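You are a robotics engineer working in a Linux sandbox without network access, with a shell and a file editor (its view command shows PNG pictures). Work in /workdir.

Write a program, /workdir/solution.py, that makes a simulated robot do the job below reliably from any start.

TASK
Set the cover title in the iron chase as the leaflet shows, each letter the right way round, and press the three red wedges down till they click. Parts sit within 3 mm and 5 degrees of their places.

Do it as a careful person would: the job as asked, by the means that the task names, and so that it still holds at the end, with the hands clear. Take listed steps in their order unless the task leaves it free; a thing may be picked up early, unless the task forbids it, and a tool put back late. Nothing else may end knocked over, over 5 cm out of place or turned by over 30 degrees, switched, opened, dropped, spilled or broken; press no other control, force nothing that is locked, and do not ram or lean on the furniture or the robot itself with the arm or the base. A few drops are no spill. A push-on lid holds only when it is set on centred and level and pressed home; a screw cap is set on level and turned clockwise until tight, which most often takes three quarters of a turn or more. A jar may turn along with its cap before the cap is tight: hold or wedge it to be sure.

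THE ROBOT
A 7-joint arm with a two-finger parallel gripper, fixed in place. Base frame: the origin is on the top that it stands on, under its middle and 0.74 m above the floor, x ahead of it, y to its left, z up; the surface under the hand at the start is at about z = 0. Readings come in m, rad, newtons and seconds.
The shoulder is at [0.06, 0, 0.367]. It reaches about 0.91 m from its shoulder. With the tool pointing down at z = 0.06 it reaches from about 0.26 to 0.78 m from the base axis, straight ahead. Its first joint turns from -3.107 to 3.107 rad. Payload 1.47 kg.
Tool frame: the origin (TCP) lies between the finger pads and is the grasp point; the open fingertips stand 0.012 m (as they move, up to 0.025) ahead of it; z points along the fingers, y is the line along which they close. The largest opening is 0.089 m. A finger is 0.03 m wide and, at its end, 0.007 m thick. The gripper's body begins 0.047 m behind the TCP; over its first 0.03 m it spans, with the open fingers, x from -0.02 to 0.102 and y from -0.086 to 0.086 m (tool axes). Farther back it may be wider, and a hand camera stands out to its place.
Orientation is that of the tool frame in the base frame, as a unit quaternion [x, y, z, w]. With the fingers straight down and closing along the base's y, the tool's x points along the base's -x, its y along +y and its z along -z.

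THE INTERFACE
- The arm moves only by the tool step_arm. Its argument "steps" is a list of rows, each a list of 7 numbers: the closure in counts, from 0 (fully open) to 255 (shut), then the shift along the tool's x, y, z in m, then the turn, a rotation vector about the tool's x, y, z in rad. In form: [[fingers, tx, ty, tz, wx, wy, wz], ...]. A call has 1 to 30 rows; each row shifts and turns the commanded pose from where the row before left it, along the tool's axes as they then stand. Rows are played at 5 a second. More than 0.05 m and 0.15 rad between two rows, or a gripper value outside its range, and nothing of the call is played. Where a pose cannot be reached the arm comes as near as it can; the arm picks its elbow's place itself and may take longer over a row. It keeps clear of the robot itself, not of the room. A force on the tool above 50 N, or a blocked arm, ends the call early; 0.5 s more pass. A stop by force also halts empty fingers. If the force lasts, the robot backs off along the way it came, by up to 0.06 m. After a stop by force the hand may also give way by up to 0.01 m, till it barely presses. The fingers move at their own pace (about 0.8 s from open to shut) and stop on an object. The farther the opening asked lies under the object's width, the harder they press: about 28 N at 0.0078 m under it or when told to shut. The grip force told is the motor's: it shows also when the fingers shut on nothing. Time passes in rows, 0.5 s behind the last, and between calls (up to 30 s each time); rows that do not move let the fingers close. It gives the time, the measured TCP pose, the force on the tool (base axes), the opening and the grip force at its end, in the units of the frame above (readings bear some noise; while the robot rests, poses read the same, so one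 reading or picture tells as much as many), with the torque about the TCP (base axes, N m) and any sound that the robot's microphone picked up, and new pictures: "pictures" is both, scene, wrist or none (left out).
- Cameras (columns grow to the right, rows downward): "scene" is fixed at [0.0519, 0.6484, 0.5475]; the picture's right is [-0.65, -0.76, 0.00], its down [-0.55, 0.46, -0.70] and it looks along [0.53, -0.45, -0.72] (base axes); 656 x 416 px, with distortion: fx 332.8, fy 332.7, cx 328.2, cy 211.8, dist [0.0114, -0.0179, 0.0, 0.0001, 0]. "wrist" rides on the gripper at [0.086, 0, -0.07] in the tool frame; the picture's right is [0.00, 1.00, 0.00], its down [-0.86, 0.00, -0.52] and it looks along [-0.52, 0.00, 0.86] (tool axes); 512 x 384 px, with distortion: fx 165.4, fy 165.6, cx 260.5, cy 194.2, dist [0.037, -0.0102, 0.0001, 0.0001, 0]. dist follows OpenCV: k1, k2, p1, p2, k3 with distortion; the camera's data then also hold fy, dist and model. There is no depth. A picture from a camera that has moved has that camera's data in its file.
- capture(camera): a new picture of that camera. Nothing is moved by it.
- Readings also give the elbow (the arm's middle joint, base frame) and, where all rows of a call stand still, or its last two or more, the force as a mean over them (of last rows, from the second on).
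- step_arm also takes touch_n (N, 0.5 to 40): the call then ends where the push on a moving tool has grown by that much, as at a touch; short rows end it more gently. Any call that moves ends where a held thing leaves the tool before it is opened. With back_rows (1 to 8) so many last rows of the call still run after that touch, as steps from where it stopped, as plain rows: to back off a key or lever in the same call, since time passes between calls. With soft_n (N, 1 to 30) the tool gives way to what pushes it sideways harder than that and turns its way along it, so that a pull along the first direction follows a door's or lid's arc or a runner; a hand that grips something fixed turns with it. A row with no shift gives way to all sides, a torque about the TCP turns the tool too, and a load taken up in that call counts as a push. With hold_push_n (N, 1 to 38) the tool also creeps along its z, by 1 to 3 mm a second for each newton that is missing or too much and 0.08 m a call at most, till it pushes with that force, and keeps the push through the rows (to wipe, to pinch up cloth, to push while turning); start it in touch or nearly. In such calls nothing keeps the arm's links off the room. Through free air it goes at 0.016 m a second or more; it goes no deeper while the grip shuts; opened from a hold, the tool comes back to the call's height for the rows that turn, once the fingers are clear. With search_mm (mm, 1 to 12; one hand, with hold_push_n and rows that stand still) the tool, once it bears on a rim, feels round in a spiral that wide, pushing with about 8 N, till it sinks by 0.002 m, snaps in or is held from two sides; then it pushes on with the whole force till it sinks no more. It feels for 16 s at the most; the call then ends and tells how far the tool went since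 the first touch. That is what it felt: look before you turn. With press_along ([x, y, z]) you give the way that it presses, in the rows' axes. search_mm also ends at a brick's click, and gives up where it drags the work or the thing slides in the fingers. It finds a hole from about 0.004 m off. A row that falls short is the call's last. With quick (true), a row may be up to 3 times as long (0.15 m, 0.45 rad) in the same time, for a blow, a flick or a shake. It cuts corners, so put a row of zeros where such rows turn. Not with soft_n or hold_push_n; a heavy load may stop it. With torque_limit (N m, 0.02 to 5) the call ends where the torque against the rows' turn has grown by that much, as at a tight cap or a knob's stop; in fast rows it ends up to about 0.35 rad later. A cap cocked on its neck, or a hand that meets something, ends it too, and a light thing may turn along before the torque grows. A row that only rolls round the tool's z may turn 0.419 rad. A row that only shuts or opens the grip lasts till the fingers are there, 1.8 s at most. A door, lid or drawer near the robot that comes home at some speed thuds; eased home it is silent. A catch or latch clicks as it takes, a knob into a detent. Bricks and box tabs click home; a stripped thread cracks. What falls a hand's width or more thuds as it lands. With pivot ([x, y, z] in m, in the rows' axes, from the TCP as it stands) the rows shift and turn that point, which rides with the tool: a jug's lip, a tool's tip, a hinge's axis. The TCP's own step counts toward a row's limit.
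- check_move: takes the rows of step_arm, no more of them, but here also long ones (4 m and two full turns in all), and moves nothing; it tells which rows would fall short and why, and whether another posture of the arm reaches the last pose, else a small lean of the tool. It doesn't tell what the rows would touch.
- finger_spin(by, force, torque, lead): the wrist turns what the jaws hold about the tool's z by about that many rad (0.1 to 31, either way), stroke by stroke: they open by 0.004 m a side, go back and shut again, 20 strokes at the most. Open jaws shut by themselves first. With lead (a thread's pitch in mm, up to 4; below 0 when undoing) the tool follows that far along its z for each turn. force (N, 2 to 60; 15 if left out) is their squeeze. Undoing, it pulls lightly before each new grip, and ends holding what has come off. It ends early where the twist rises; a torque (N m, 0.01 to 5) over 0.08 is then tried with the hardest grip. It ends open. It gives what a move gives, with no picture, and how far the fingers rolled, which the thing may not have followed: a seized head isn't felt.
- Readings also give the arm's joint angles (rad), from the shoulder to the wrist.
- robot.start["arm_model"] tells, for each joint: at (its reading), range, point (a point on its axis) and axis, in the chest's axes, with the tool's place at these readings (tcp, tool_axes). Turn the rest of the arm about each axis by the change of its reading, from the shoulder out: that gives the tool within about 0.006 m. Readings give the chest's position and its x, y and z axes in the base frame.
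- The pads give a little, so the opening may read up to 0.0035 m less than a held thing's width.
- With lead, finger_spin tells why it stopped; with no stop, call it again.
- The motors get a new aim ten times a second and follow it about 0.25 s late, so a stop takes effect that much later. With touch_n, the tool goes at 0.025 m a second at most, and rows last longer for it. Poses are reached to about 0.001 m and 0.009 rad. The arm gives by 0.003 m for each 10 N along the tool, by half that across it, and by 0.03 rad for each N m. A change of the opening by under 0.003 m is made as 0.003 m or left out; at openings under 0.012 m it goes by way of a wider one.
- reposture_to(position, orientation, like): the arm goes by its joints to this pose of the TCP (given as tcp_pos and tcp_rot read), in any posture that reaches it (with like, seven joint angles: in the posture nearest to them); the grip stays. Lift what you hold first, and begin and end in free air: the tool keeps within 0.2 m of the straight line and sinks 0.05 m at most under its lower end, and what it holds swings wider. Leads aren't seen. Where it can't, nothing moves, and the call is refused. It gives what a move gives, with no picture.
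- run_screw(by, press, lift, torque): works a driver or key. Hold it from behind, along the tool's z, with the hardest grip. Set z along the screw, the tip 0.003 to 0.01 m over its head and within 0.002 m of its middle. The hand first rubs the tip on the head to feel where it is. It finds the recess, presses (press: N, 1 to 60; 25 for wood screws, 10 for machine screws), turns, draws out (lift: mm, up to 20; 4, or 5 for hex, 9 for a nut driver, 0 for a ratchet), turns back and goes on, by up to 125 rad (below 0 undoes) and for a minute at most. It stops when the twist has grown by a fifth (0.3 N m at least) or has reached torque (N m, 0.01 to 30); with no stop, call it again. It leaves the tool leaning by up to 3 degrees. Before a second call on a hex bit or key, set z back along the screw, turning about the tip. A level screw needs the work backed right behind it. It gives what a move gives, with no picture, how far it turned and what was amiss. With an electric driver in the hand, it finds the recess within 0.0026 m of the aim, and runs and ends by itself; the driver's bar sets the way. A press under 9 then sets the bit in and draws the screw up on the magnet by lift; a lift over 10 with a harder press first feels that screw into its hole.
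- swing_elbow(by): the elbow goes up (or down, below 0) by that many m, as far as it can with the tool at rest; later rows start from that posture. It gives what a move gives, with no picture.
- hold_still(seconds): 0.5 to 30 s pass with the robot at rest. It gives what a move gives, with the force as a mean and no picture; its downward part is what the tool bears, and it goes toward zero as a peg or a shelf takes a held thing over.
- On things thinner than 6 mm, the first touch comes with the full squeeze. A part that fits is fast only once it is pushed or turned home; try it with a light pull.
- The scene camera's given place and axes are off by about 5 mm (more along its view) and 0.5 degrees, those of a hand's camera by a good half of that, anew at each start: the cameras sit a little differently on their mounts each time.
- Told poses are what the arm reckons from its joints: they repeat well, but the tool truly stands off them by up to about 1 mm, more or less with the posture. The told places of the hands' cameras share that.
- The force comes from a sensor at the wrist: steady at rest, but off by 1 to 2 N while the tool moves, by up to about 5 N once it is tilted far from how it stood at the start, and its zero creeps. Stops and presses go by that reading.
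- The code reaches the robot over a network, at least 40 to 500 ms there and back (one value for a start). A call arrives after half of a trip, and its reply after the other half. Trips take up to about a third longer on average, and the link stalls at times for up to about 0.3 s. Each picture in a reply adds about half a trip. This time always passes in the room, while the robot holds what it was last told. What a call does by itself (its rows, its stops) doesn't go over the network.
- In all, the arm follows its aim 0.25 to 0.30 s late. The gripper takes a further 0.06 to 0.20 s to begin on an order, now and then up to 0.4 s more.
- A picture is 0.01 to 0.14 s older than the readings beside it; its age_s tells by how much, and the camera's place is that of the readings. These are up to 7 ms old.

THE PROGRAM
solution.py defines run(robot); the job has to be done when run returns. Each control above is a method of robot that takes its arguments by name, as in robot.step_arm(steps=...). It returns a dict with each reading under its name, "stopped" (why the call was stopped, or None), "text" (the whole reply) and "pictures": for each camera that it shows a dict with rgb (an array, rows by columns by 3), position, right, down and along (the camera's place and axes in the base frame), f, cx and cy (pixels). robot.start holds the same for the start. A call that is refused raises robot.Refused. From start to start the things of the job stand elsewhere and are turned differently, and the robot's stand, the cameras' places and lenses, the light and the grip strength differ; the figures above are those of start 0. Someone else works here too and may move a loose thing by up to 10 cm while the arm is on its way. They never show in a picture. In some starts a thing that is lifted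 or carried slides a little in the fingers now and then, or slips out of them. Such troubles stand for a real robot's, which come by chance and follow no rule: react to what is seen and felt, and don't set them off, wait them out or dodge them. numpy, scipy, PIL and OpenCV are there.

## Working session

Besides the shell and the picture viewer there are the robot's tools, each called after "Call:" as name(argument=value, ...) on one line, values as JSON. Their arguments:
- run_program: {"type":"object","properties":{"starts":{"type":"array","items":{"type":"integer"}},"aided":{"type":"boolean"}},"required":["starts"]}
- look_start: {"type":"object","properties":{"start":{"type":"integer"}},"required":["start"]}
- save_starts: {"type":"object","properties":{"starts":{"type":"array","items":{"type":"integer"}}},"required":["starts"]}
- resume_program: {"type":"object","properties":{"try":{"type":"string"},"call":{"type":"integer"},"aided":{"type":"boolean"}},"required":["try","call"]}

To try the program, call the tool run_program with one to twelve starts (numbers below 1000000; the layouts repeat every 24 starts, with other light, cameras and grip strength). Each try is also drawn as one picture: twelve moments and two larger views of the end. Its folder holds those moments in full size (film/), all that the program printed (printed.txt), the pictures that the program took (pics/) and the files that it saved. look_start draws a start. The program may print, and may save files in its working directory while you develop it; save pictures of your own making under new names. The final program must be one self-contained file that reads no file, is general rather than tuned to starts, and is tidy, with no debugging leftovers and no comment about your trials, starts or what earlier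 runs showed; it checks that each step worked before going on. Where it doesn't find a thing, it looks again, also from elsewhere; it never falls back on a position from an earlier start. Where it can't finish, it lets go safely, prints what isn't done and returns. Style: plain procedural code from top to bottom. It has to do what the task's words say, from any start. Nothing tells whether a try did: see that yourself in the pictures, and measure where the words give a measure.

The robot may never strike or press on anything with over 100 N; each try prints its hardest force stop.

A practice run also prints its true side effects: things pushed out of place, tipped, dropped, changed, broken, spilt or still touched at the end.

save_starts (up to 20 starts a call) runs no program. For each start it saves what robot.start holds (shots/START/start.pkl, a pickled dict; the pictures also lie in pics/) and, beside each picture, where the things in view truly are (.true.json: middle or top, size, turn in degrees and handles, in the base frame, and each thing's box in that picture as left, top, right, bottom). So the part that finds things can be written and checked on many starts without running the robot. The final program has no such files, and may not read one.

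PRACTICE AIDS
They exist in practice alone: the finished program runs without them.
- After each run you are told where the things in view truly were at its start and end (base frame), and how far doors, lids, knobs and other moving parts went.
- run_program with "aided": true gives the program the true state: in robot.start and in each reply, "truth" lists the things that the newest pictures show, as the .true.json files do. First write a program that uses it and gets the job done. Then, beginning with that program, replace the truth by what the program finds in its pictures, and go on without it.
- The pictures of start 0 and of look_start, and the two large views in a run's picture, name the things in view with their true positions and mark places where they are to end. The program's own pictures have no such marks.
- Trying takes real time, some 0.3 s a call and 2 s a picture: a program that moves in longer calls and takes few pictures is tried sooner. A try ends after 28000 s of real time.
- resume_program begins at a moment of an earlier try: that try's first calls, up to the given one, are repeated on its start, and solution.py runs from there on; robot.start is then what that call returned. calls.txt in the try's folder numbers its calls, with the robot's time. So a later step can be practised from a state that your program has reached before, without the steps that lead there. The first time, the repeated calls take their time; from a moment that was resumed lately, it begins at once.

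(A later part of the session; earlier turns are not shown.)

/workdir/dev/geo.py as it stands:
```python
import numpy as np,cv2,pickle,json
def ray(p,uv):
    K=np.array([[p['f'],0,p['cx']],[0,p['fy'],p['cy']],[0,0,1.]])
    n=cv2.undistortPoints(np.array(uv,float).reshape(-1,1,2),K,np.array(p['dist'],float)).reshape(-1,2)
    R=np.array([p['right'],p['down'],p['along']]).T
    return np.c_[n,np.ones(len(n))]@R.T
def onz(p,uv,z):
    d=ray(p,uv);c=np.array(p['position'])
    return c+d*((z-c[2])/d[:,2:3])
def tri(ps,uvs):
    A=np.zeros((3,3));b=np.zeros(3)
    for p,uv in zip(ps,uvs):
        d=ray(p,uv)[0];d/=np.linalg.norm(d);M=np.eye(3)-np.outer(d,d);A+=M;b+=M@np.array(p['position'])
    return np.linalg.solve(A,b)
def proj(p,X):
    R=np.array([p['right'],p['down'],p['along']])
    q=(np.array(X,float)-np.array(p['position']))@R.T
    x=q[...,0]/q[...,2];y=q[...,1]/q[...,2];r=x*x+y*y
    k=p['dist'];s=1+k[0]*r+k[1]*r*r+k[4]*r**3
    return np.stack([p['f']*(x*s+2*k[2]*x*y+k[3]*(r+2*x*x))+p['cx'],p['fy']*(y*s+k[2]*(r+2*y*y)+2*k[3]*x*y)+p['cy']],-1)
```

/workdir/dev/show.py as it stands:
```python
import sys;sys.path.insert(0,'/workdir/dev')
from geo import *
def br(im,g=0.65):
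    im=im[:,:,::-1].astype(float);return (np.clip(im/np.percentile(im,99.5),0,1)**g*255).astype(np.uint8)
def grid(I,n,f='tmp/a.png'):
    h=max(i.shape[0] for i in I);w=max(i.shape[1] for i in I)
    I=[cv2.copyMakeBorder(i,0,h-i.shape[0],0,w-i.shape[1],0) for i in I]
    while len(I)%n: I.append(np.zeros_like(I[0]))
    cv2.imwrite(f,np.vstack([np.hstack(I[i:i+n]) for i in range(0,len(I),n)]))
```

View /workdir/tmp/a.png

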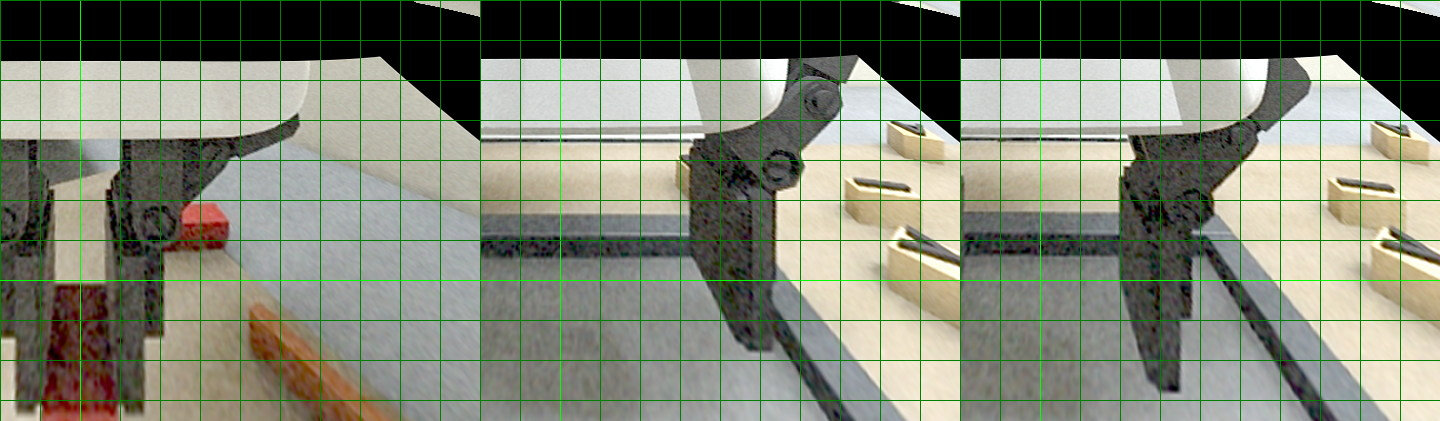

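View /workdir/tmp/b.png

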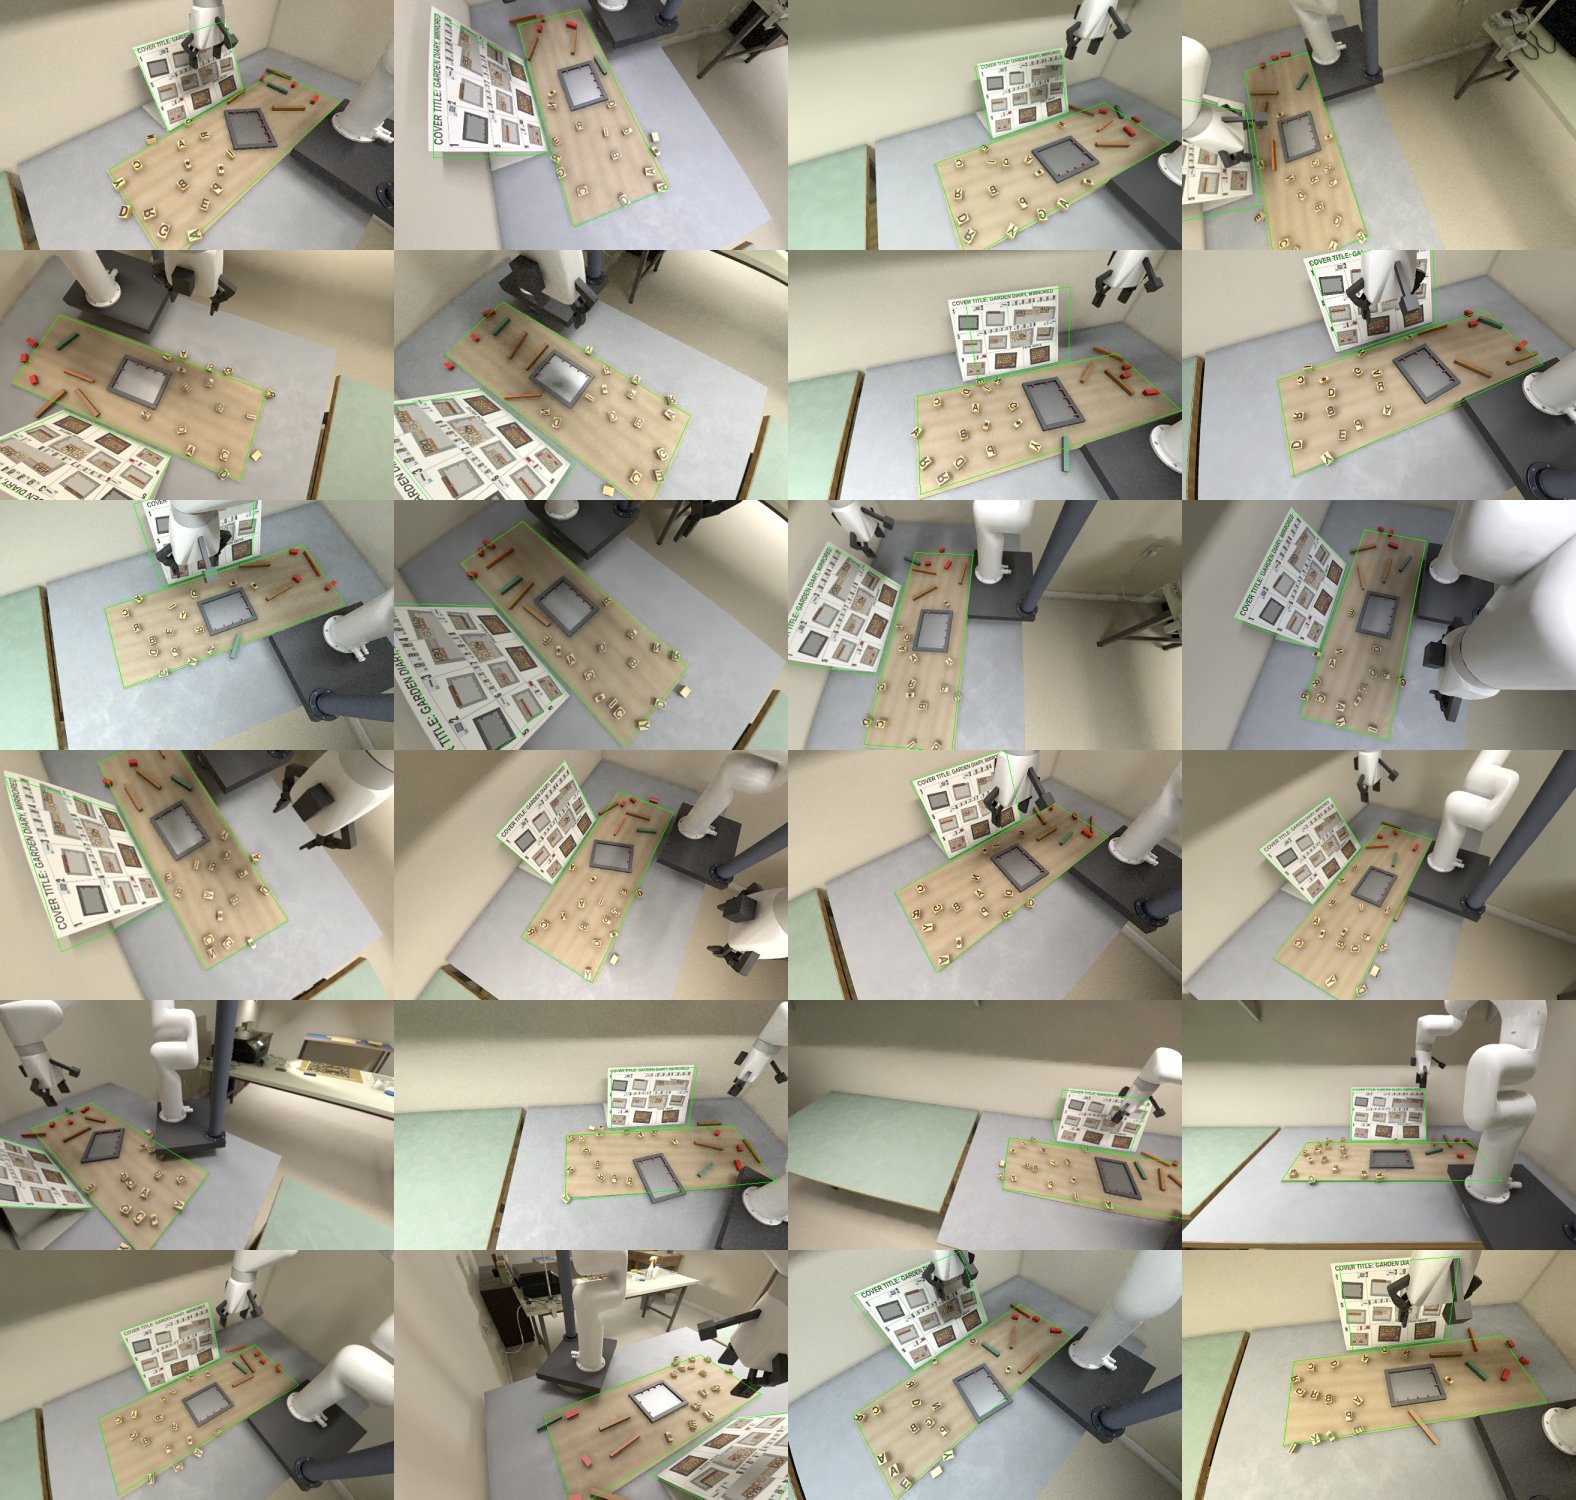

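```bash
cd /workdir
mkdir -p src; cat > src/10_geometry.py <<'E'


# ---------------------------------------------------------------- geometry

def turn(vector):
    return cv2.Rodrigues(np.asarray(vector, float))[0]


def turn_vector(matrix):
    return Rotation.from_matrix(matrix).as_rotvec()


def pose(position=(0, 0, 0), axes=np.eye(3)):
    frame = np.eye(4)
    frame[:3, :3], frame[:3, 3] = axes, position
    return frame


def flat(x, y, z, yaw=0.0):
    return pose((x, y, z), turn((0, 0, yaw)))


def inverse(frame):
    return pose(-frame[:3, :3].T @ frame[:3, 3], frame[:3, :3].T)


def carry(frame, points):
    return np.asarray(points, float) @ frame[:3, :3].T + frame[:3, 3]


def shifted(frame, vector):
    return pose(frame[:3, 3] + vector, frame[:3, :3])


def wrap(angle):
    return (angle + np.pi) % (2 * np.pi) - np.pi


def yaw_of(vector):
    return np.arctan2(vector[1], vector[0])


def distance(a, b):
    return np.linalg.norm(a[:2, 3] - b[:2, 3])


def bearing(point):
    return yaw_of(point[:2] - SHOULDER)


def radius(point):
    return np.linalg.norm(point[:2] - SHOULDER)


def tool_axes(heading, lean=(0, 0, 0)):
    """Fingers down and the camera's side towards the heading, then leant over."""
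    return turn(lean) @ turn((0, 0, heading)) @ FINGERS_DOWN


def swing(source, target):
    """The shortest turn, as a vector, that brings one direction onto another."""
    axis = np.cross(source, target)
    sine = np.linalg.norm(axis)
    return axis * np.arctan2(sine, np.dot(source, target)) / max(sine, 1e-9)


def heading_and_lean(frame):
    lean = swing(-UP, frame[:3, 2])
    return yaw_of(turn(-lean) @ frame[:3, 0]), lean


def lattice(low, high, spacing):
    """Points on the faces of a box."""
    ticks = [np.linspace(a, b, int(np.ceil(abs(b - a) / spacing)) + 1) for a, b in zip(low, high)]
    points = np.stack(np.meshgrid(*ticks), -1).reshape(-1, 3)
    return points[(np.isclose(points, low) | np.isclose(points, high)).any(1)]


def gap_to_box(points, frame, size):
    """Signed distance of each point from a box."""
    over = np.abs(carry(inverse(frame), points)) - np.asarray(size) / 2
    return np.linalg.norm(np.maximum(over, 0), axis=-1) + np.minimum(over.max(-1), 0)
E
cat > src/00_head.py <<'E'
"""Set the cover title in the iron chase as the leaflet shows and lock it with the wedges."""
from functools import lru_cache
from itertools import product
from types import SimpleNamespace as Record

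import cv2
import numpy as np
from scipy.spatial.transform import Rotation

MM = 0.001
UP = np.array([0.0, 0.0, 1.0])
FINGERS_DOWN = np.diag([1.0, -1.0, -1.0])

# The robot: first joint's axis, stand, gripper and hand camera.
SHOULDER = np.array([0.06, 0.0])
STAND = (((0.01, 0.035, 0.05), (0.29, 0.36, 0.10)), ((0.06, 0.0, 0.25), (0.13, 0.13, 0.30)))
WIDE = 0.089
FINGER_WIDTH, FINGER_THICKNESS = 0.030, 0.007
TIP_BY_OPENING = ((0, 0.008, 0.019, 0.037, 0.054, 0.072, 0.089),
                  (0.0241, 0.0247, 0.0249, 0.0243, 0.0218, 0.0181, 0.0118))
CAMERA = np.array([0.086, 0.0, -0.07])
WRIST_TURN = 2.6

# The bench.
MAT = np.array([0.90, 0.32, 0.006])
LEAFLET = np.array([0.42, 0.30])
LEAFLET_SLOPE = np.radians(60)


class Trouble(Exception):
    """A step did not work out."""
E
cat > src/20_arm.py <<'E'


# ---------------------------------------------------------------- what the arm can reach

def tip_length(opening):
    return np.interp(opening, *TIP_BY_OPENING)


def forward(model, angles):
    """The tool's pose, the joints' axes and a point on each of them."""
    axes, points, frame = [], [], pose(model.chest)
    for axis, point, change in zip(model.axis, model.point, angles - model.at):
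        axes.append(frame[:3, :3] @ axis)
        points.append(carry(frame, point))
        spin = turn(axis * change)
        frame = frame @ pose(point - spin @ point, spin)
    return frame @ model.tool, np.array(axes), np.array(points)


def posture(model, goal):
    """Joint angles that reach the pose with the elbow up, or None."""
    position = goal[:3, 3]
    out = np.clip(radius(position - 0.25 * goal[:3, 2]), 0.2, 0.7)
    angles = np.array([bearing(position), 2.2 * out - 0.5, 0, 3.6 - 3.3 * out, 0, 0.7,
                       wrap(bearing(position) - heading_and_lean(goal)[0])])
    ease = np.array([1, 1, 0.15, 1, 1, 1, 1])
    for _ in range(25):
        frame, axes, points = forward(model, angles)
        error = np.r_[position - frame[:3, 3], 0.3 * turn_vector(goal[:3, :3] @ frame[:3, :3].T)]
        if np.linalg.norm(error) < 0.5 * MM:
            roomy = angles[3] > 0.62 and abs(angles[4]) < 1.9 and abs(angles[6]) < WRIST_TURN
            return angles if roomy else None
        jacobian = np.r_[np.cross(axes, frame[:3, 3] - points).T, 0.3 * axes.T] * ease
        step = ease * (jacobian.T @ np.linalg.solve(jacobian @ jacobian.T + 1e-4 * np.eye(6), error))
        angles = np.clip(angles + step / max(1, np.abs(step).max() / 0.4), *model.limits)
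    return None


@lru_cache(None)
def hand_points(opening):
    """Points on the fingertips and on the rest of the hand, in the tool's frame."""
    tip, inner, side = tip_length(opening), opening / 2, FINGER_WIDTH / 2
    finger = np.r_[lattice((-side, inner, tip - 0.014), (side, inner + FINGER_THICKNESS, tip), 0.004),
                   lattice((-side, inner, tip - 0.034), (side, inner + 0.012, tip - 0.016), 0.006)]
    links = np.r_[lattice((-side, inner, tip - 0.05), (side, inner + 0.02, tip - 0.035), 0.01),
                  lattice((-side, 0, tip - 0.10), (side, inner + 0.042, tip - 0.055), 0.015)]
    body = np.r_[lattice((-0.022, -0.055, -0.085), (0.022, 0.055, -0.042), 0.015),
                 lattice((-0.038, -0.045, -0.15), (0.06, 0.045, -0.085), 0.025),
                 lattice((-0.042, -0.042, -0.28), (0.042, 0.042, -0.15), 0.03),
                 lattice((0.06, -0.025, -0.11), (0.103, 0.025, -0.047), 0.012)]
    mirror = [1, -1, 1]
    return np.r_[finger, finger * mirror], np.r_[links, links * mirror, body]


def fixtures(job):
    """The robot's stand and the leaflet, as boxes."""
    sheet = job.leaflet @ pose(axes=turn((LEAFLET_SLOPE, 0, 0))) @ pose((0, LEAFLET[1] / 2, -0.03))
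    return [(pose(middle), size) for middle, size in STAND] + [(sheet, (*LEAFLET, 0.06))]


def clearance(job, tool, opening, boxes=(), load=None):
    """Room round the hand and its load: the hand's body needs more of it than the fingertips."""
    fingers, body = hand_points(round(opening, 3))
    if load is not None:
        fingers = np.r_[fingers, load]
    points = carry(tool, np.r_[fingers, body])
    margin = np.r_[np.zeros(len(fingers)), np.full(len(body), 0.004)]
    room = (points[len(fingers):, 2] - MAT[2] - 0.004).min()
    for frame, size in fixtures(job):
        room = min(room, (gap_to_box(points, frame, size) - margin).min() - 0.003)
    low = points[:, 2] < 0.06
    for frame, size in boxes:
        if low.any() and distance(frame, tool) < 0.3:
            room = min(room, (gap_to_box(points[low], frame, size) - margin[low]).min())
    return room


# ---------------------------------------------------------------- moving

def tool_pose(reply):
    return pose(reply["tcp_pos"], Rotation.from_quat(reply["tcp_rot"]).as_matrix())


def between(job, start, goal, step):
    """Poses from start to goal; the wrist goes the way round that its joint allows."""
    (first, lean0), (last, lean1) = heading_and_lean(start), heading_and_lean(goal)
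    a, b = start[:3, 3], goal[:3, 3]
    wrist = 0.5 * job.reply["joint angles"][6] if start is job.aim else 0.0
    first = bearing(a) - wrist - wrap(bearing(a) - first - wrist)
    last = bearing(b) - wrap(bearing(b) - last)
    if np.linalg.norm(b - a) < 0.06 and abs(wrap(last - first)) < 0.1:
        last = first + wrap(last - first)
    count = int(max(1, np.ceil(np.linalg.norm(b - a) / step),
                    np.ceil((abs(last - first) + np.linalg.norm(lean1 - lean0)) / 0.14)))
    return [pose(a + (b - a) * t, tool_axes(first + (last - first) * t, lean0 + (lean1 - lean0) * t))
            for t in np.arange(1, count + 1) / count]


def leg(goal, opening=None, step=0.045, rest=1):
    """A straight move, its longest row and the still rows behind it."""
    return Record(goal=goal, opening=opening, step=step, rest=rest)


def rows_for(job, legs):
    rows, poses, frame, opening = [], [], job.aim, job.opening
    for piece in legs:
        opening = opening if piece.opening is None else piece.opening
        for following in between(job, frame, piece.goal, piece.step) + [piece.goal] * piece.rest:
            change = inverse(frame) @ following
            closure = np.clip(255 * (1 - opening / WIDE), 0, 255)
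            rows.append([float(v) for v in (closure, *change[:3, 3], *turn_vector(change[:3, :3]))])
            poses.append((following, opening))
            frame = following
    return rows, poses


def take_reply(job, reply, aim):
    """Note a reply, and keep the commanded pose in step with the measured one."""
    job.reply, job.tool = reply, tool_pose(reply)
    error = job.tool[:3, 3] - aim[:3, 3]
    twist = turn_vector(job.tool[:3, :3] @ aim[:3, :3].T)
    if np.linalg.norm(reply["contact_force"]) > 4:
        job.aim = aim
    else:
        share = 1.0 if np.linalg.norm(error) > 1.5 * MM else 0.4
        lag = 1.0 if np.linalg.norm(twist) > 0.015 else 0.4
        job.aim = pose(aim[:3, 3] + share * error, turn(lag * twist) @ aim[:3, :3])


def move(job, legs, picture=False, touch=None):
    """Play the legs. With touch, stop at that force and tell whether it came to that."""
    rows, poses = rows_for(job, legs)
    guard = {} if touch is None else {"touch_n": touch}
    for begin in range(0, len(rows), 30):
        end = min(begin + 30, len(rows))
        wanted = "wrist" if picture and end == len(rows) else "none"
        reply = job.robot.step_arm(steps=rows[begin:end], pictures=wanted, **guard)
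        aim, job.opening = poses[end - 1]
        short = "out of reach" in reply["text"]
        take_reply(job, reply, tool_pose(reply) if reply["stopped"] or short else aim)
        if touch is not None and "force" in (reply["stopped"] or ""):
            return True
        if reply["stopped"] or short:
            raise Trouble(reply["stopped"] or "a pose is out of reach")
    return False


def route(job, goal, opening, load=None):
    """Legs through free air to the goal, round the robot's stand and clear of the leaflet."""
    ends = [job.aim, goal]
    for draw, rise in ((0, 0), (0.06, 0), (0.06, 0.05), (0.12, 0.10)):
        stops = []
        for frame in ends:
            inward = carry(job.mat, [np.clip(carry(inverse(job.mat), frame[:3, 3])[0], -0.3, 0.3), 0, 0])
            inward[:2] += (inward[:2] - SHOULDER) * max(0, 0.33 / radius(inward) - 1)
            way = (inward - frame[:3, 3]) * [1, 1, 0]
            stops.append(shifted(frame, way * min(1, draw / max(np.linalg.norm(way), MM)) + rise * UP))
        middle = between(job, stops[0] if draw else job.aim, stops[1], 0.036)
        least = min(0.28, *(radius(stop[:3, 3]) for stop in stops))
        middle = [shifted(f, np.r_[(f[:2, 3] - SHOULDER) * max(0, least / radius(f[:3, 3]) - 1), 0])
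                  for f in middle]
        path = stops[:1] + middle + [goal] if draw else middle
        if all(clearance(job, frame, opening, load=load) > 0 for frame in path[:-1]):
            break
    return [leg(frame, step=0.049, rest=0) for frame in path[:-1]] + [leg(goal, rest=1)]


def travel(job, goal, opening=None, load=None, picture=False):
    """Go to a pose above the things on the bench."""
    legs = route(job, goal, max(job.opening, opening or 0), load)
    legs[0].opening = opening
    move(job, legs, picture)


def raise_elbow(job):
    """Bring the elbow back up if it has drifted to the side."""
    angles = posture(job.model, job.aim)
    if angles is not None and abs(job.reply["joint angles"][2] - angles[2]) > 0.45:
        quaternion = Rotation.from_matrix(job.aim[:3, :3]).as_quat()
        try:
            reply = job.robot.reposture_to(position=job.aim[:3, 3].tolist(), orientation=quaternion.tolist(),
                                           like=angles.tolist())
        except job.robot.Refused:
            return
        take_reply(job, reply, job.aim)


def viewpoint(job, target, height, ahead, heading=None, firm=0.02):
    """A free pose whose camera is that high, with the target that far ahead of the fingers."""
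    if heading is None:
        heading = heading_and_lean(job.aim)[0]
    outward = np.r_[(target[:2] - SHOULDER) / radius(target), 0]
    options = product(np.linspace(-np.pi, np.pi, 17)[1:], (0, 0.25, -0.25, -0.5), (0, -0.03, 0.03, -0.06, -0.1),
                      (0, 0.04, 0.08))
    for swerve, lean, slide, rise in sorted(options, key=lambda o: firm * abs(o[0]) + 0.15 * abs(o[1])
                                            + abs(o[2]) + 1.1 * o[3]):
        axes = tool_axes(heading + swerve, lean * np.cross(outward, UP))
        depth = (height + rise - target[2] + (axes @ ((ahead + slide, 0, 0) - CAMERA))[2]) / -axes[2, 2]
        tool = pose(target - axes @ (ahead + slide, 0, depth), axes)
        lowest = carry(tool, np.concatenate(hand_points(WIDE)))[:, 2].min()
        if ahead + slide < 0.115 and lowest > 0.045 and clearance(job, tool, WIDE) > 0.01 \
                and posture(job.model, tool) is not None:
            return tool
    raise Trouble("no place to look from")
E
cat > dev/collect.py <<'E'

import pickle
def proj0(p,X):
    R=np.array([p['right'],p['down'],p['along']])
    q=(np.array(X,float)-np.array(p['position']))@R.T
    x=q[...,0]/q[...,2];y=q[...,1]/q[...,2];r=x*x+y*y
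    k=p['dist'];s=1+k[0]*r+k[1]*r*r+k[4]*r**3
    return np.stack([p['f']*(x*s)+p['cx'],p['fy']*(y*s)+p['cy']],-1)
def find_mat0(pics):
    res=0.005;xs=np.arange(-0.5,1.1,res);ys=np.arange(-1.0,1.1,res)
    X,Y=np.meshgrid(xs,ys);P=np.stack([X,Y,0*X+0.004],-1)
    gx=gy=0
    for p in pics:
        im=cv2.GaussianBlur(p['rgb'].astype(np.float32),(0,0),1.0)+6
        w=np.log(im[...,0]/im[...,2])
        uv=proj0(p,P).astype(np.float32);d=P-p['position']
        ok=(d@p['along']>0.45*np.linalg.norm(d,axis=-1))
        w=cv2.remap(w,uv[...,0],uv[...,1],cv2.INTER_LINEAR,borderValue=np.nan);w[~ok]=np.nan
        gx=gx+np.nan_to_num(np.roll(w,-2,1)-np.roll(w,2,1));gy=gy+np.nan_to_num(np.roll(w,-2,0)-np.roll(w,2,0))
    best=(-1,)
    for a in np.radians(np.arange(0,180,1.5)):
        u=np.array([np.cos(a),np.sin(a)]);v=np.array([-u[1],u[0]]);sc=0
        for n,t,hn,ht in ((u,v,0.45,0.16),(v,u,0.16,0.45)):
            g=np.clip(gx*n[0]+gy*n[1],-0.4,0.4).astype(np.float32)
            k=np.zeros((201,201),np.float32)
            for s in (1,-1):
                q=np.round((s*hn*n+np.outer(np.arange(-ht,ht,res),t))/res).astype(int)+100
                k[q[:,1],q[:,0]]=-s
            sc=sc+cv2.filter2D(g,-1,k,borderType=cv2.BORDER_CONSTANT)
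        i=np.unravel_index(sc.argmax(),sc.shape)
        if sc[i]>best[0]: best=(sc[i],X[i],Y[i],a)
    m=flat(best[1],best[2],0,best[3])
    return m if m[:2,1]@(m[:2,3]-SHOULDER)>0 else m@flat(0,0,0,np.pi)
def run(robot):
    s=robot.start;M=s['arm_model']
    model=Record(chest=np.array(s['chest position']),axis=np.array([a/np.linalg.norm(a) for a in np.array(M['axis'])]),point=np.array(M['point']),at=np.array(M['at']),limits=np.array(M['range']).T,tool=pose(M['tcp'],Rotation.from_matrix(np.array(M['tool_axes']).T).as_matrix()))
    job=Record(robot=robot,model=model,reply=s,aim=tool_pose(s),tool=tool_pose(s),opening=WIDE)
    job.mat=find_mat0([s['pictures']['scene']]);job.leaflet=job.mat@pose((0,0.18,0))
    D={'start':s,'mat':job.mat,'survey':[],'chase':[],'close':[]};log=[]
    def look(key,T,h,ahead,heading,firm=0.02):
        try:
            travel(job,viewpoint(job,np.array(T),h,ahead,heading,firm),WIDE,picture=True);D[key].append(job.reply)
            log.append(f"{key} {job.reply['time_s']} {job.reply['tcp_pos']} {job.reply['joint angles']}")
            raise_elbow(job)
        except Trouble as e: log.append(f'TROUBLE {key} {T} {e} {job.reply["text"]}');print('TROUBLE',key,e)
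    pts=[(u,v*(1 if i%2 else -1)) for i,u in enumerate((-0.42,-0.25,-0.08,0.08,0.25,0.42)) for v in (-0.09,0.09)]
    if carry(inverse(job.mat),job.aim[:3,3])[0]>0: pts=pts[::-1]
    for u,v in pts:
        T=carry(job.mat,(u,v,0.025));look('survey',T,0.22,0.05,bearing(T))
    tr=s['truth'];c=np.array(tr[0]['centre'])
    for a in (-2.1,0,2.1): look('chase',c,0.17,0.05,bearing(c)+a,0.2)
    odd=[t for t in tr[1:] if t['tilt']>0][:3]
    for t in odd or tr[1:2]:
        c=np.array(t['centre']);look('close',c,0.14,0.08,bearing(c));look('close',c,0.14,0.0,None)
    pickle.dump(D,open('D.pkl','wb'));open('log.txt','w').write('\n'.join(log))
E
cat src/00_head.py src/10_geometry.py src/20_arm.py dev/collect.py > solution.py
```

```text
(no output)
```

Call:
run_program(starts=[24,40], aided=true)

```text
start 24: the program ran to its end; ended at 53 s after 21 calls; force stops 0; side effects: none; picture: runs/008_start24/film.png
truly, at the start (base frame, m): iron chase middle [0.314, 0.168, 0.014], turned -36.0 degrees; letter n block middle [0.495, 0.469, 0.015], turned 149.0 degrees; letter e block middle [0.203, 0.485, 0.018], turned 32.0 degrees; letter d block middle [0.47, 0.323, 0.018], turned -178.0 degrees; letter r block middle [0.382, 0.324, 0.018], turned -26.0 degrees; letter a block middle [0.403, 0.409, 0.018], turned -113.0 degrees; letter g block middle [0.219, 0.603, 0.018], turned 32.0 degrees; flower block middle [0.329, 0.441, 0.018], turned 68.0 degrees; letter y block middle [0.405, 0.629, 0.018], turned 2.0 degrees; letter r block middle [0.276, 0.608, 0.018], turned -20.0 degrees; letter a block middle [0.164, 0.553, 0.018], turned -27.0 degrees; letter i block middle [0.27, 0.312, 0.018], turned -99.0 degrees; letter d block middle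 [0.324, 0.652, 0.015], turned 41.0 degrees; flower block middle [0.251, 0.376, 0.018], turned -128.0 degrees; long bar middle [0.455, -0.238, 0.015], turned -170.0 degrees; long bar middle [0.277, -0.041, 0.015], turned 50.0 degrees
truly, at the end (base frame, m): iron chase middle [0.314, 0.168, 0.014], turned -36.0 degrees; letter n block middle [0.495, 0.469, 0.015], turned 149.0 degrees; letter e block middle [0.203, 0.485, 0.018], turned 32.0 degrees; letter d block middle [0.47, 0.323, 0.018], turned -178.0 degrees; letter r block middle [0.382, 0.324, 0.018], turned -26.0 degrees; letter a block middle [0.403, 0.409, 0.018], turned -113.0 degrees; letter g block middle [0.219, 0.603, 0.018], turned 32.0 degrees; flower block middle [0.329, 0.441, 0.018], turned 68.0 degrees; letter y block middle [0.405, 0.629, 0.018], turned 2.0 degrees; letter r block middle [0.276, 0.608, 0.018], turned -20.0 degrees; letter a block middle [0.164, 0.553, 0.018], turned -27.0 degrees; letter i block middle [0.27, 0.312, 0.018], turned -99.0 degrees; letter d block middle [0.324, 0.652, 0.015], turned 41.0 degrees; flower block middle [0.251, 0.376, 0.018], turned -128.0 degrees; long bar middle [0.455, -0.238, 0.015], turned -170.0 degrees; long bar middle [0.277, -0.041, 0.015], turned 50.0 degrees

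start 40: the program ran to its end; ended at 60 s after 20 calls; force stops 0; side effects: none; picture: runs/008_start40/film.png
truly, at the start (base frame, m): iron chase middle [0.383, 0.057, 0.014], turned -87.0 degrees; letter n block middle [0.205, 0.116, 0.018], turned 106.0 degrees; letter e block middle [0.369, 0.289, 0.018], turned 142.0 degrees; letter d block middle [0.052, 0.302, 0.018], turned 114.0 degrees; letter r block middle [0.261, 0.255, 0.018], turned 30.0 degrees; letter a block middle [0.18, 0.335, 0.018], turned 156.0 degrees; letter g block middle [0.234, 0.381, 0.018], turned -122.0 degrees; flower block middle [0.144, 0.427, 0.018], turned -165.0 degrees; letter y block middle [0.223, 0.489, 0.012], turned 57.0 degrees; letter r block middle [0.163, 0.139, 0.018], turned -73.0 degrees; letter a block middle [0.067, 0.395, 0.018], turned 60.0 degrees; letter i block middle [0.173, 0.047, 0.018], turned -12.0 degrees; letter d block middle [0.231, 0.292, 0.018], turned -139.0 degrees; flower block middle [0.19, -0.001, 0.007], turned -40.0 degrees; long bar middle [0.535, -0.035, 0.015], turned -137.0 degrees; long bar middle [0.487, -0.148, 0.015], turned -27.0 degrees
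truly, at the end (base frame, m): iron chase middle [0.383, 0.057, 0.014], turned -87.0 degrees; letter n block middle [0.205, 0.116, 0.018], turned 106.0 degrees; letter e block middle [0.369, 0.289, 0.018], turned 142.0 degrees; letter d block middle [0.052, 0.302, 0.018], turned 114.0 degrees; letter r block middle [0.261, 0.255, 0.018], turned 30.0 degrees; letter a block middle [0.18, 0.335, 0.018], turned 156.0 degrees; letter g block middle [0.234, 0.381, 0.018], turned -122.0 degrees; flower block middle [0.144, 0.427, 0.018], turned -165.0 degrees; letter y block middle [0.223, 0.489, 0.012], turned 57.0 degrees; letter r block middle [0.163, 0.139, 0.018], turned -73.0 degrees; letter a block middle [0.067, 0.395, 0.018], turned 60.0 degrees; letter i block middle [0.173, 0.047, 0.018], turned -12.0 degrees; letter d block middle [0.231, 0.292, 0.018], turned -139.0 degrees; flower block middle [0.19, -0.001, 0.007], turned -40.0 degrees; long bar middle [0.535, -0.035, 0.015], turned -137.0 degrees; long bar middle [0.487, -0.148, 0.015], turned -27.0 degrees
```

```bash
cd /workdir; cat runs/*_start40/log.txt | cut -c1-200
```

```text
survey 6.8 [0.686, -0.1565, 0.1505] [-2.854, -0.988, 2.332, 1.353, 0.738, 1.115, -0.377]
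survey 13.4 [0.559, -0.2676, 0.1503] [-0.424, 0.546, -0.077, 1.833, 0.054, 0.763, -0.03]
survey 15.2 [0.4398, -0.1499, 0.1501] [-0.33, 0.129, -0.044, 2.475, 0.003, 0.536, -0.002]
survey 17.1 [0.5673, -0.0402, 0.1493] [-0.157, 0.394, 0.08, 2.08, -0.051, 0.67, 0.037]
survey 18.9 [0.4506, 0.0696, 0.1492] [-0.037, 0.101, 0.209, 2.515, -0.049, 0.525, 0.033]
survey 20.8 [0.3201, -0.0374, 0.1495] [-0.188, -0.325, 0.056, 2.974, 0.04, 0.492, -0.03]
survey 23.3 [0.2422, 0.1178, 0.1505] [0.188, -0.599, 0.572, 3.098, 0.541, 0.641, 1.457]
survey 28.2 [0.3479, 0.1692, 0.1501] [0.824, -0.082, -0.302, 2.733, -0.044, 0.489, 0.026]
survey 30.0 [0.2445, 0.2772, 0.1501] [1.044, -0.082, -0.063, 2.735, -0.012, 0.489, 0.012]
survey 33.0 [0.0973, 0.2137, 0.1499] [1.19, -0.565, 0.328, 3.121, 0.311, 0.583, 1.613]
survey 36.8 [0.0312, 0.268, 0.1501] [1.637, -0.3, 0.047, 2.951, 0.04, 0.49, -0.033]
survey 38.8 [0.1458, 0.3924, 0.1493] [1.428, 0.113, -0.07, 2.498, 0.016, 0.529, -0.014]
chase 44.5 [0.4, 0.1031, 0.1] [1.0, 0.209, -0.634, 2.651, 0.375, 0.346, 1.95]
chase 50.1 [0.3335, 0.0479, 0.1] [0.073, -0.024, 0.103, 2.927, 0.014, 0.241, -0.014]
chase 54.0 [0.4151, 0.0184, 0.0995] [-0.155, 0.168, 0.188, 2.658, -0.098, 0.326, -2.154]
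close 59.0 [0.1949, -0.0007, 0.1192] [-0.187, -0.206, 0.202, 2.979, 0.058, 0.867, -0.04]
close 60.2 [0.2119, -0.0009, 0.0938] [-0.15, -0.255, 0.195, 3.138, 0.124, 0.504, -0.077]
```

```bash
cd /workdir; python3 - <<'E'
import sys;sys.path.insert(0,'dev')
from show import *
D=pickle.load(open('runs/008_start40/D.pkl','rb'))
I=[br(r['pictures']['wrist']['rgb'])[:320] for r in [D['survey'][i] for i in (0,2,5,6,7,9,11)]+D['close']]
grid(I,3)
E
```

```text
(no output)
```

View /workdir/tmp/a.png

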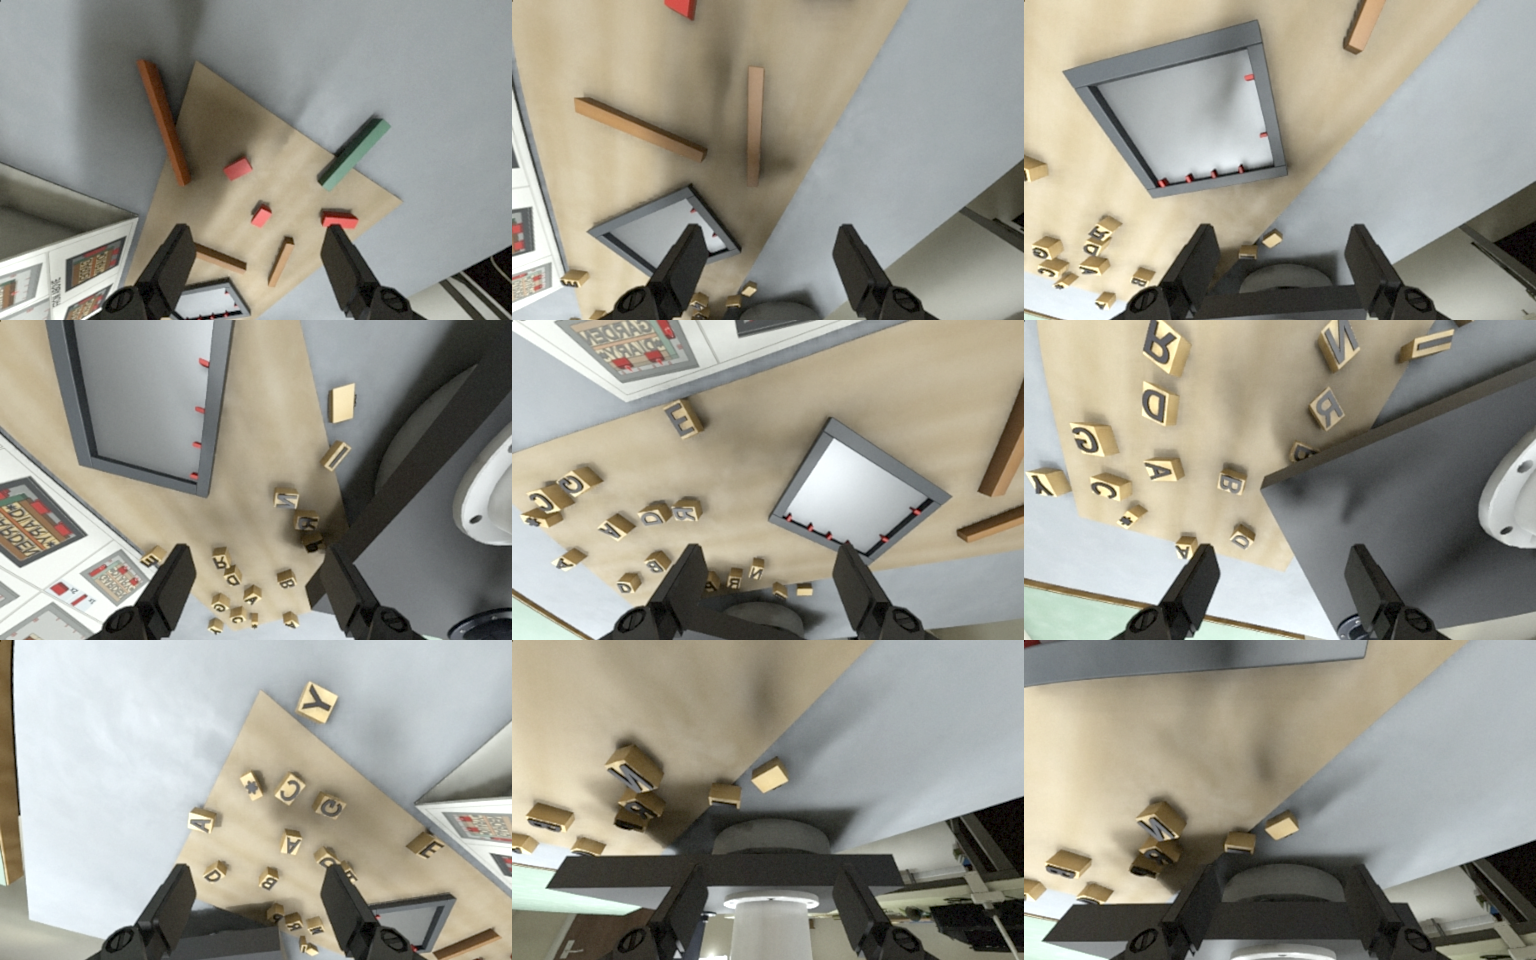

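```bash
cd /workdir; python3 - <<'E'
import sys;sys.path.insert(0,'dev')
from show import *
np.set_printoptions(precision=3,suppress=True)
D=pickle.load(open('runs/008_start40/D.pkl','rb'))
W=lambda k,i:D[k][i]['pictures']['wrist']
print('left top',tri([W('close',0),W('close',1),W('survey',9)],[(34,248),(18,300),(237,171)]))
print('left bot',tri([W('close',0),W('close',1),W('survey',9)],[(57,214),(53,264),(239,159)]))
print('right top',onz(W('close',0),[(389,246)],0.1),onz(W('close',0),[(380,215)],0.075))
print(onz(W('close',0),[(34,248)],0.1),onz(W('survey',9),[(237,171),(312,318),(510,50)],0.1))
print(onz(W('close',0),[(258,178)],0.0))
E
cat >> src/20_arm.py <<'E'


def unfold(job):
    """Leave the posture of the start for one with the elbow up, high over the mat."""
    spot = job.mat[:3, 3] + (0, 0, 0.28)
    spot[:2] += (spot[:2] - SHOULDER) * (np.clip(radius(spot), 0.36, 0.42) / radius(spot) - 1)
    start, wrist = np.array(job.reply["joint angles"]), job.reply["joint angles"][6]
    goal = pose(spot, tool_axes(bearing(spot) - np.clip(wrist, -1.5, 1.5)))
    angles = posture(job.model, goal)
    swept = [forward(job.model, start + (angles - start) * t)[0] for t in np.linspace(0.1, 1, 10)]
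    if min(clearance(job, frame, WIDE) for frame in swept) < 0.02 or not reposture(job, goal, angles):
        travel(job, goal, WIDE)
E
python3 - <<'E'
import re
s=open('/workdir/src/20_arm.py').read()
a=s.index('def raise_elbow');b=s.index('def viewpoint')
s=s[:a]+'''def reposture(job, goal, angles):
    quaternion = Rotation.from_matrix(goal[:3, :3]).as_quat()
    try:
        reply = job.robot.reposture_to(position=goal[:3, 3].tolist(), orientation=quaternion.tolist(),
                                       like=angles.tolist())
    except job.robot.Refused:
        return False
    take_reply(job, reply, goal)
    return True


def raise_elbow(job):
    """Bring the elbow back up if it has drifted to the side."""
    angles = posture(job.model, job.aim)
    if angles is not None and abs(job.reply["joint angles"][2] - angles[2]) > 0.6:
        reposture(job, job.aim, angles)


'''+s[b:]
open('/workdir/src/20_arm.py','w').write(s)
s=open('/workdir/dev/collect.py').read()
s=s.replace("    def look(","    unfold(job);log.append(job.reply['text']);D['high']=robot.capture(camera='wrist')\n    def look(")
open('/workdir/dev/collect.py','w').write(s)
E
```

```text
left top [0.138 0.217 0.1  ]
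left bot [0.136 0.219 0.065]
right top [[ 0.137 -0.125  0.1  ]] [[ 0.154 -0.115  0.075]]
[[0.137 0.219 0.1  ]] [[ 0.137  0.216  0.1  ]
 [-0.113  0.221  0.1  ]
 [ 0.142  0.047  0.1  ]]
[[0.112 0.003 0.   ]]
```

```bash
cd /workdir; python3 - <<'E'
s=open('/workdir/src/00_head.py').read()
s=s.replace("STAND = (((0.01, 0.035, 0.05), (0.29, 0.36, 0.10)), ((0.06, 0.0, 0.25), (0.13, 0.13, 0.30)))",
"""STAND = (((0.0, 0.048, 0.083), (0.278, 0.346, 0.036)),
         ((0.0, 0.0, 0.033), (0.22, 0.22, 0.066)),
         ((0.06, 0.0, 0.25), (0.125, 0.125, 0.30)))""")
open('/workdir/src/00_head.py','w').write(s)
E
cat src/00_head.py src/10_geometry.py src/20_arm.py dev/collect.py > solution.py
```

```text
(no output)
```

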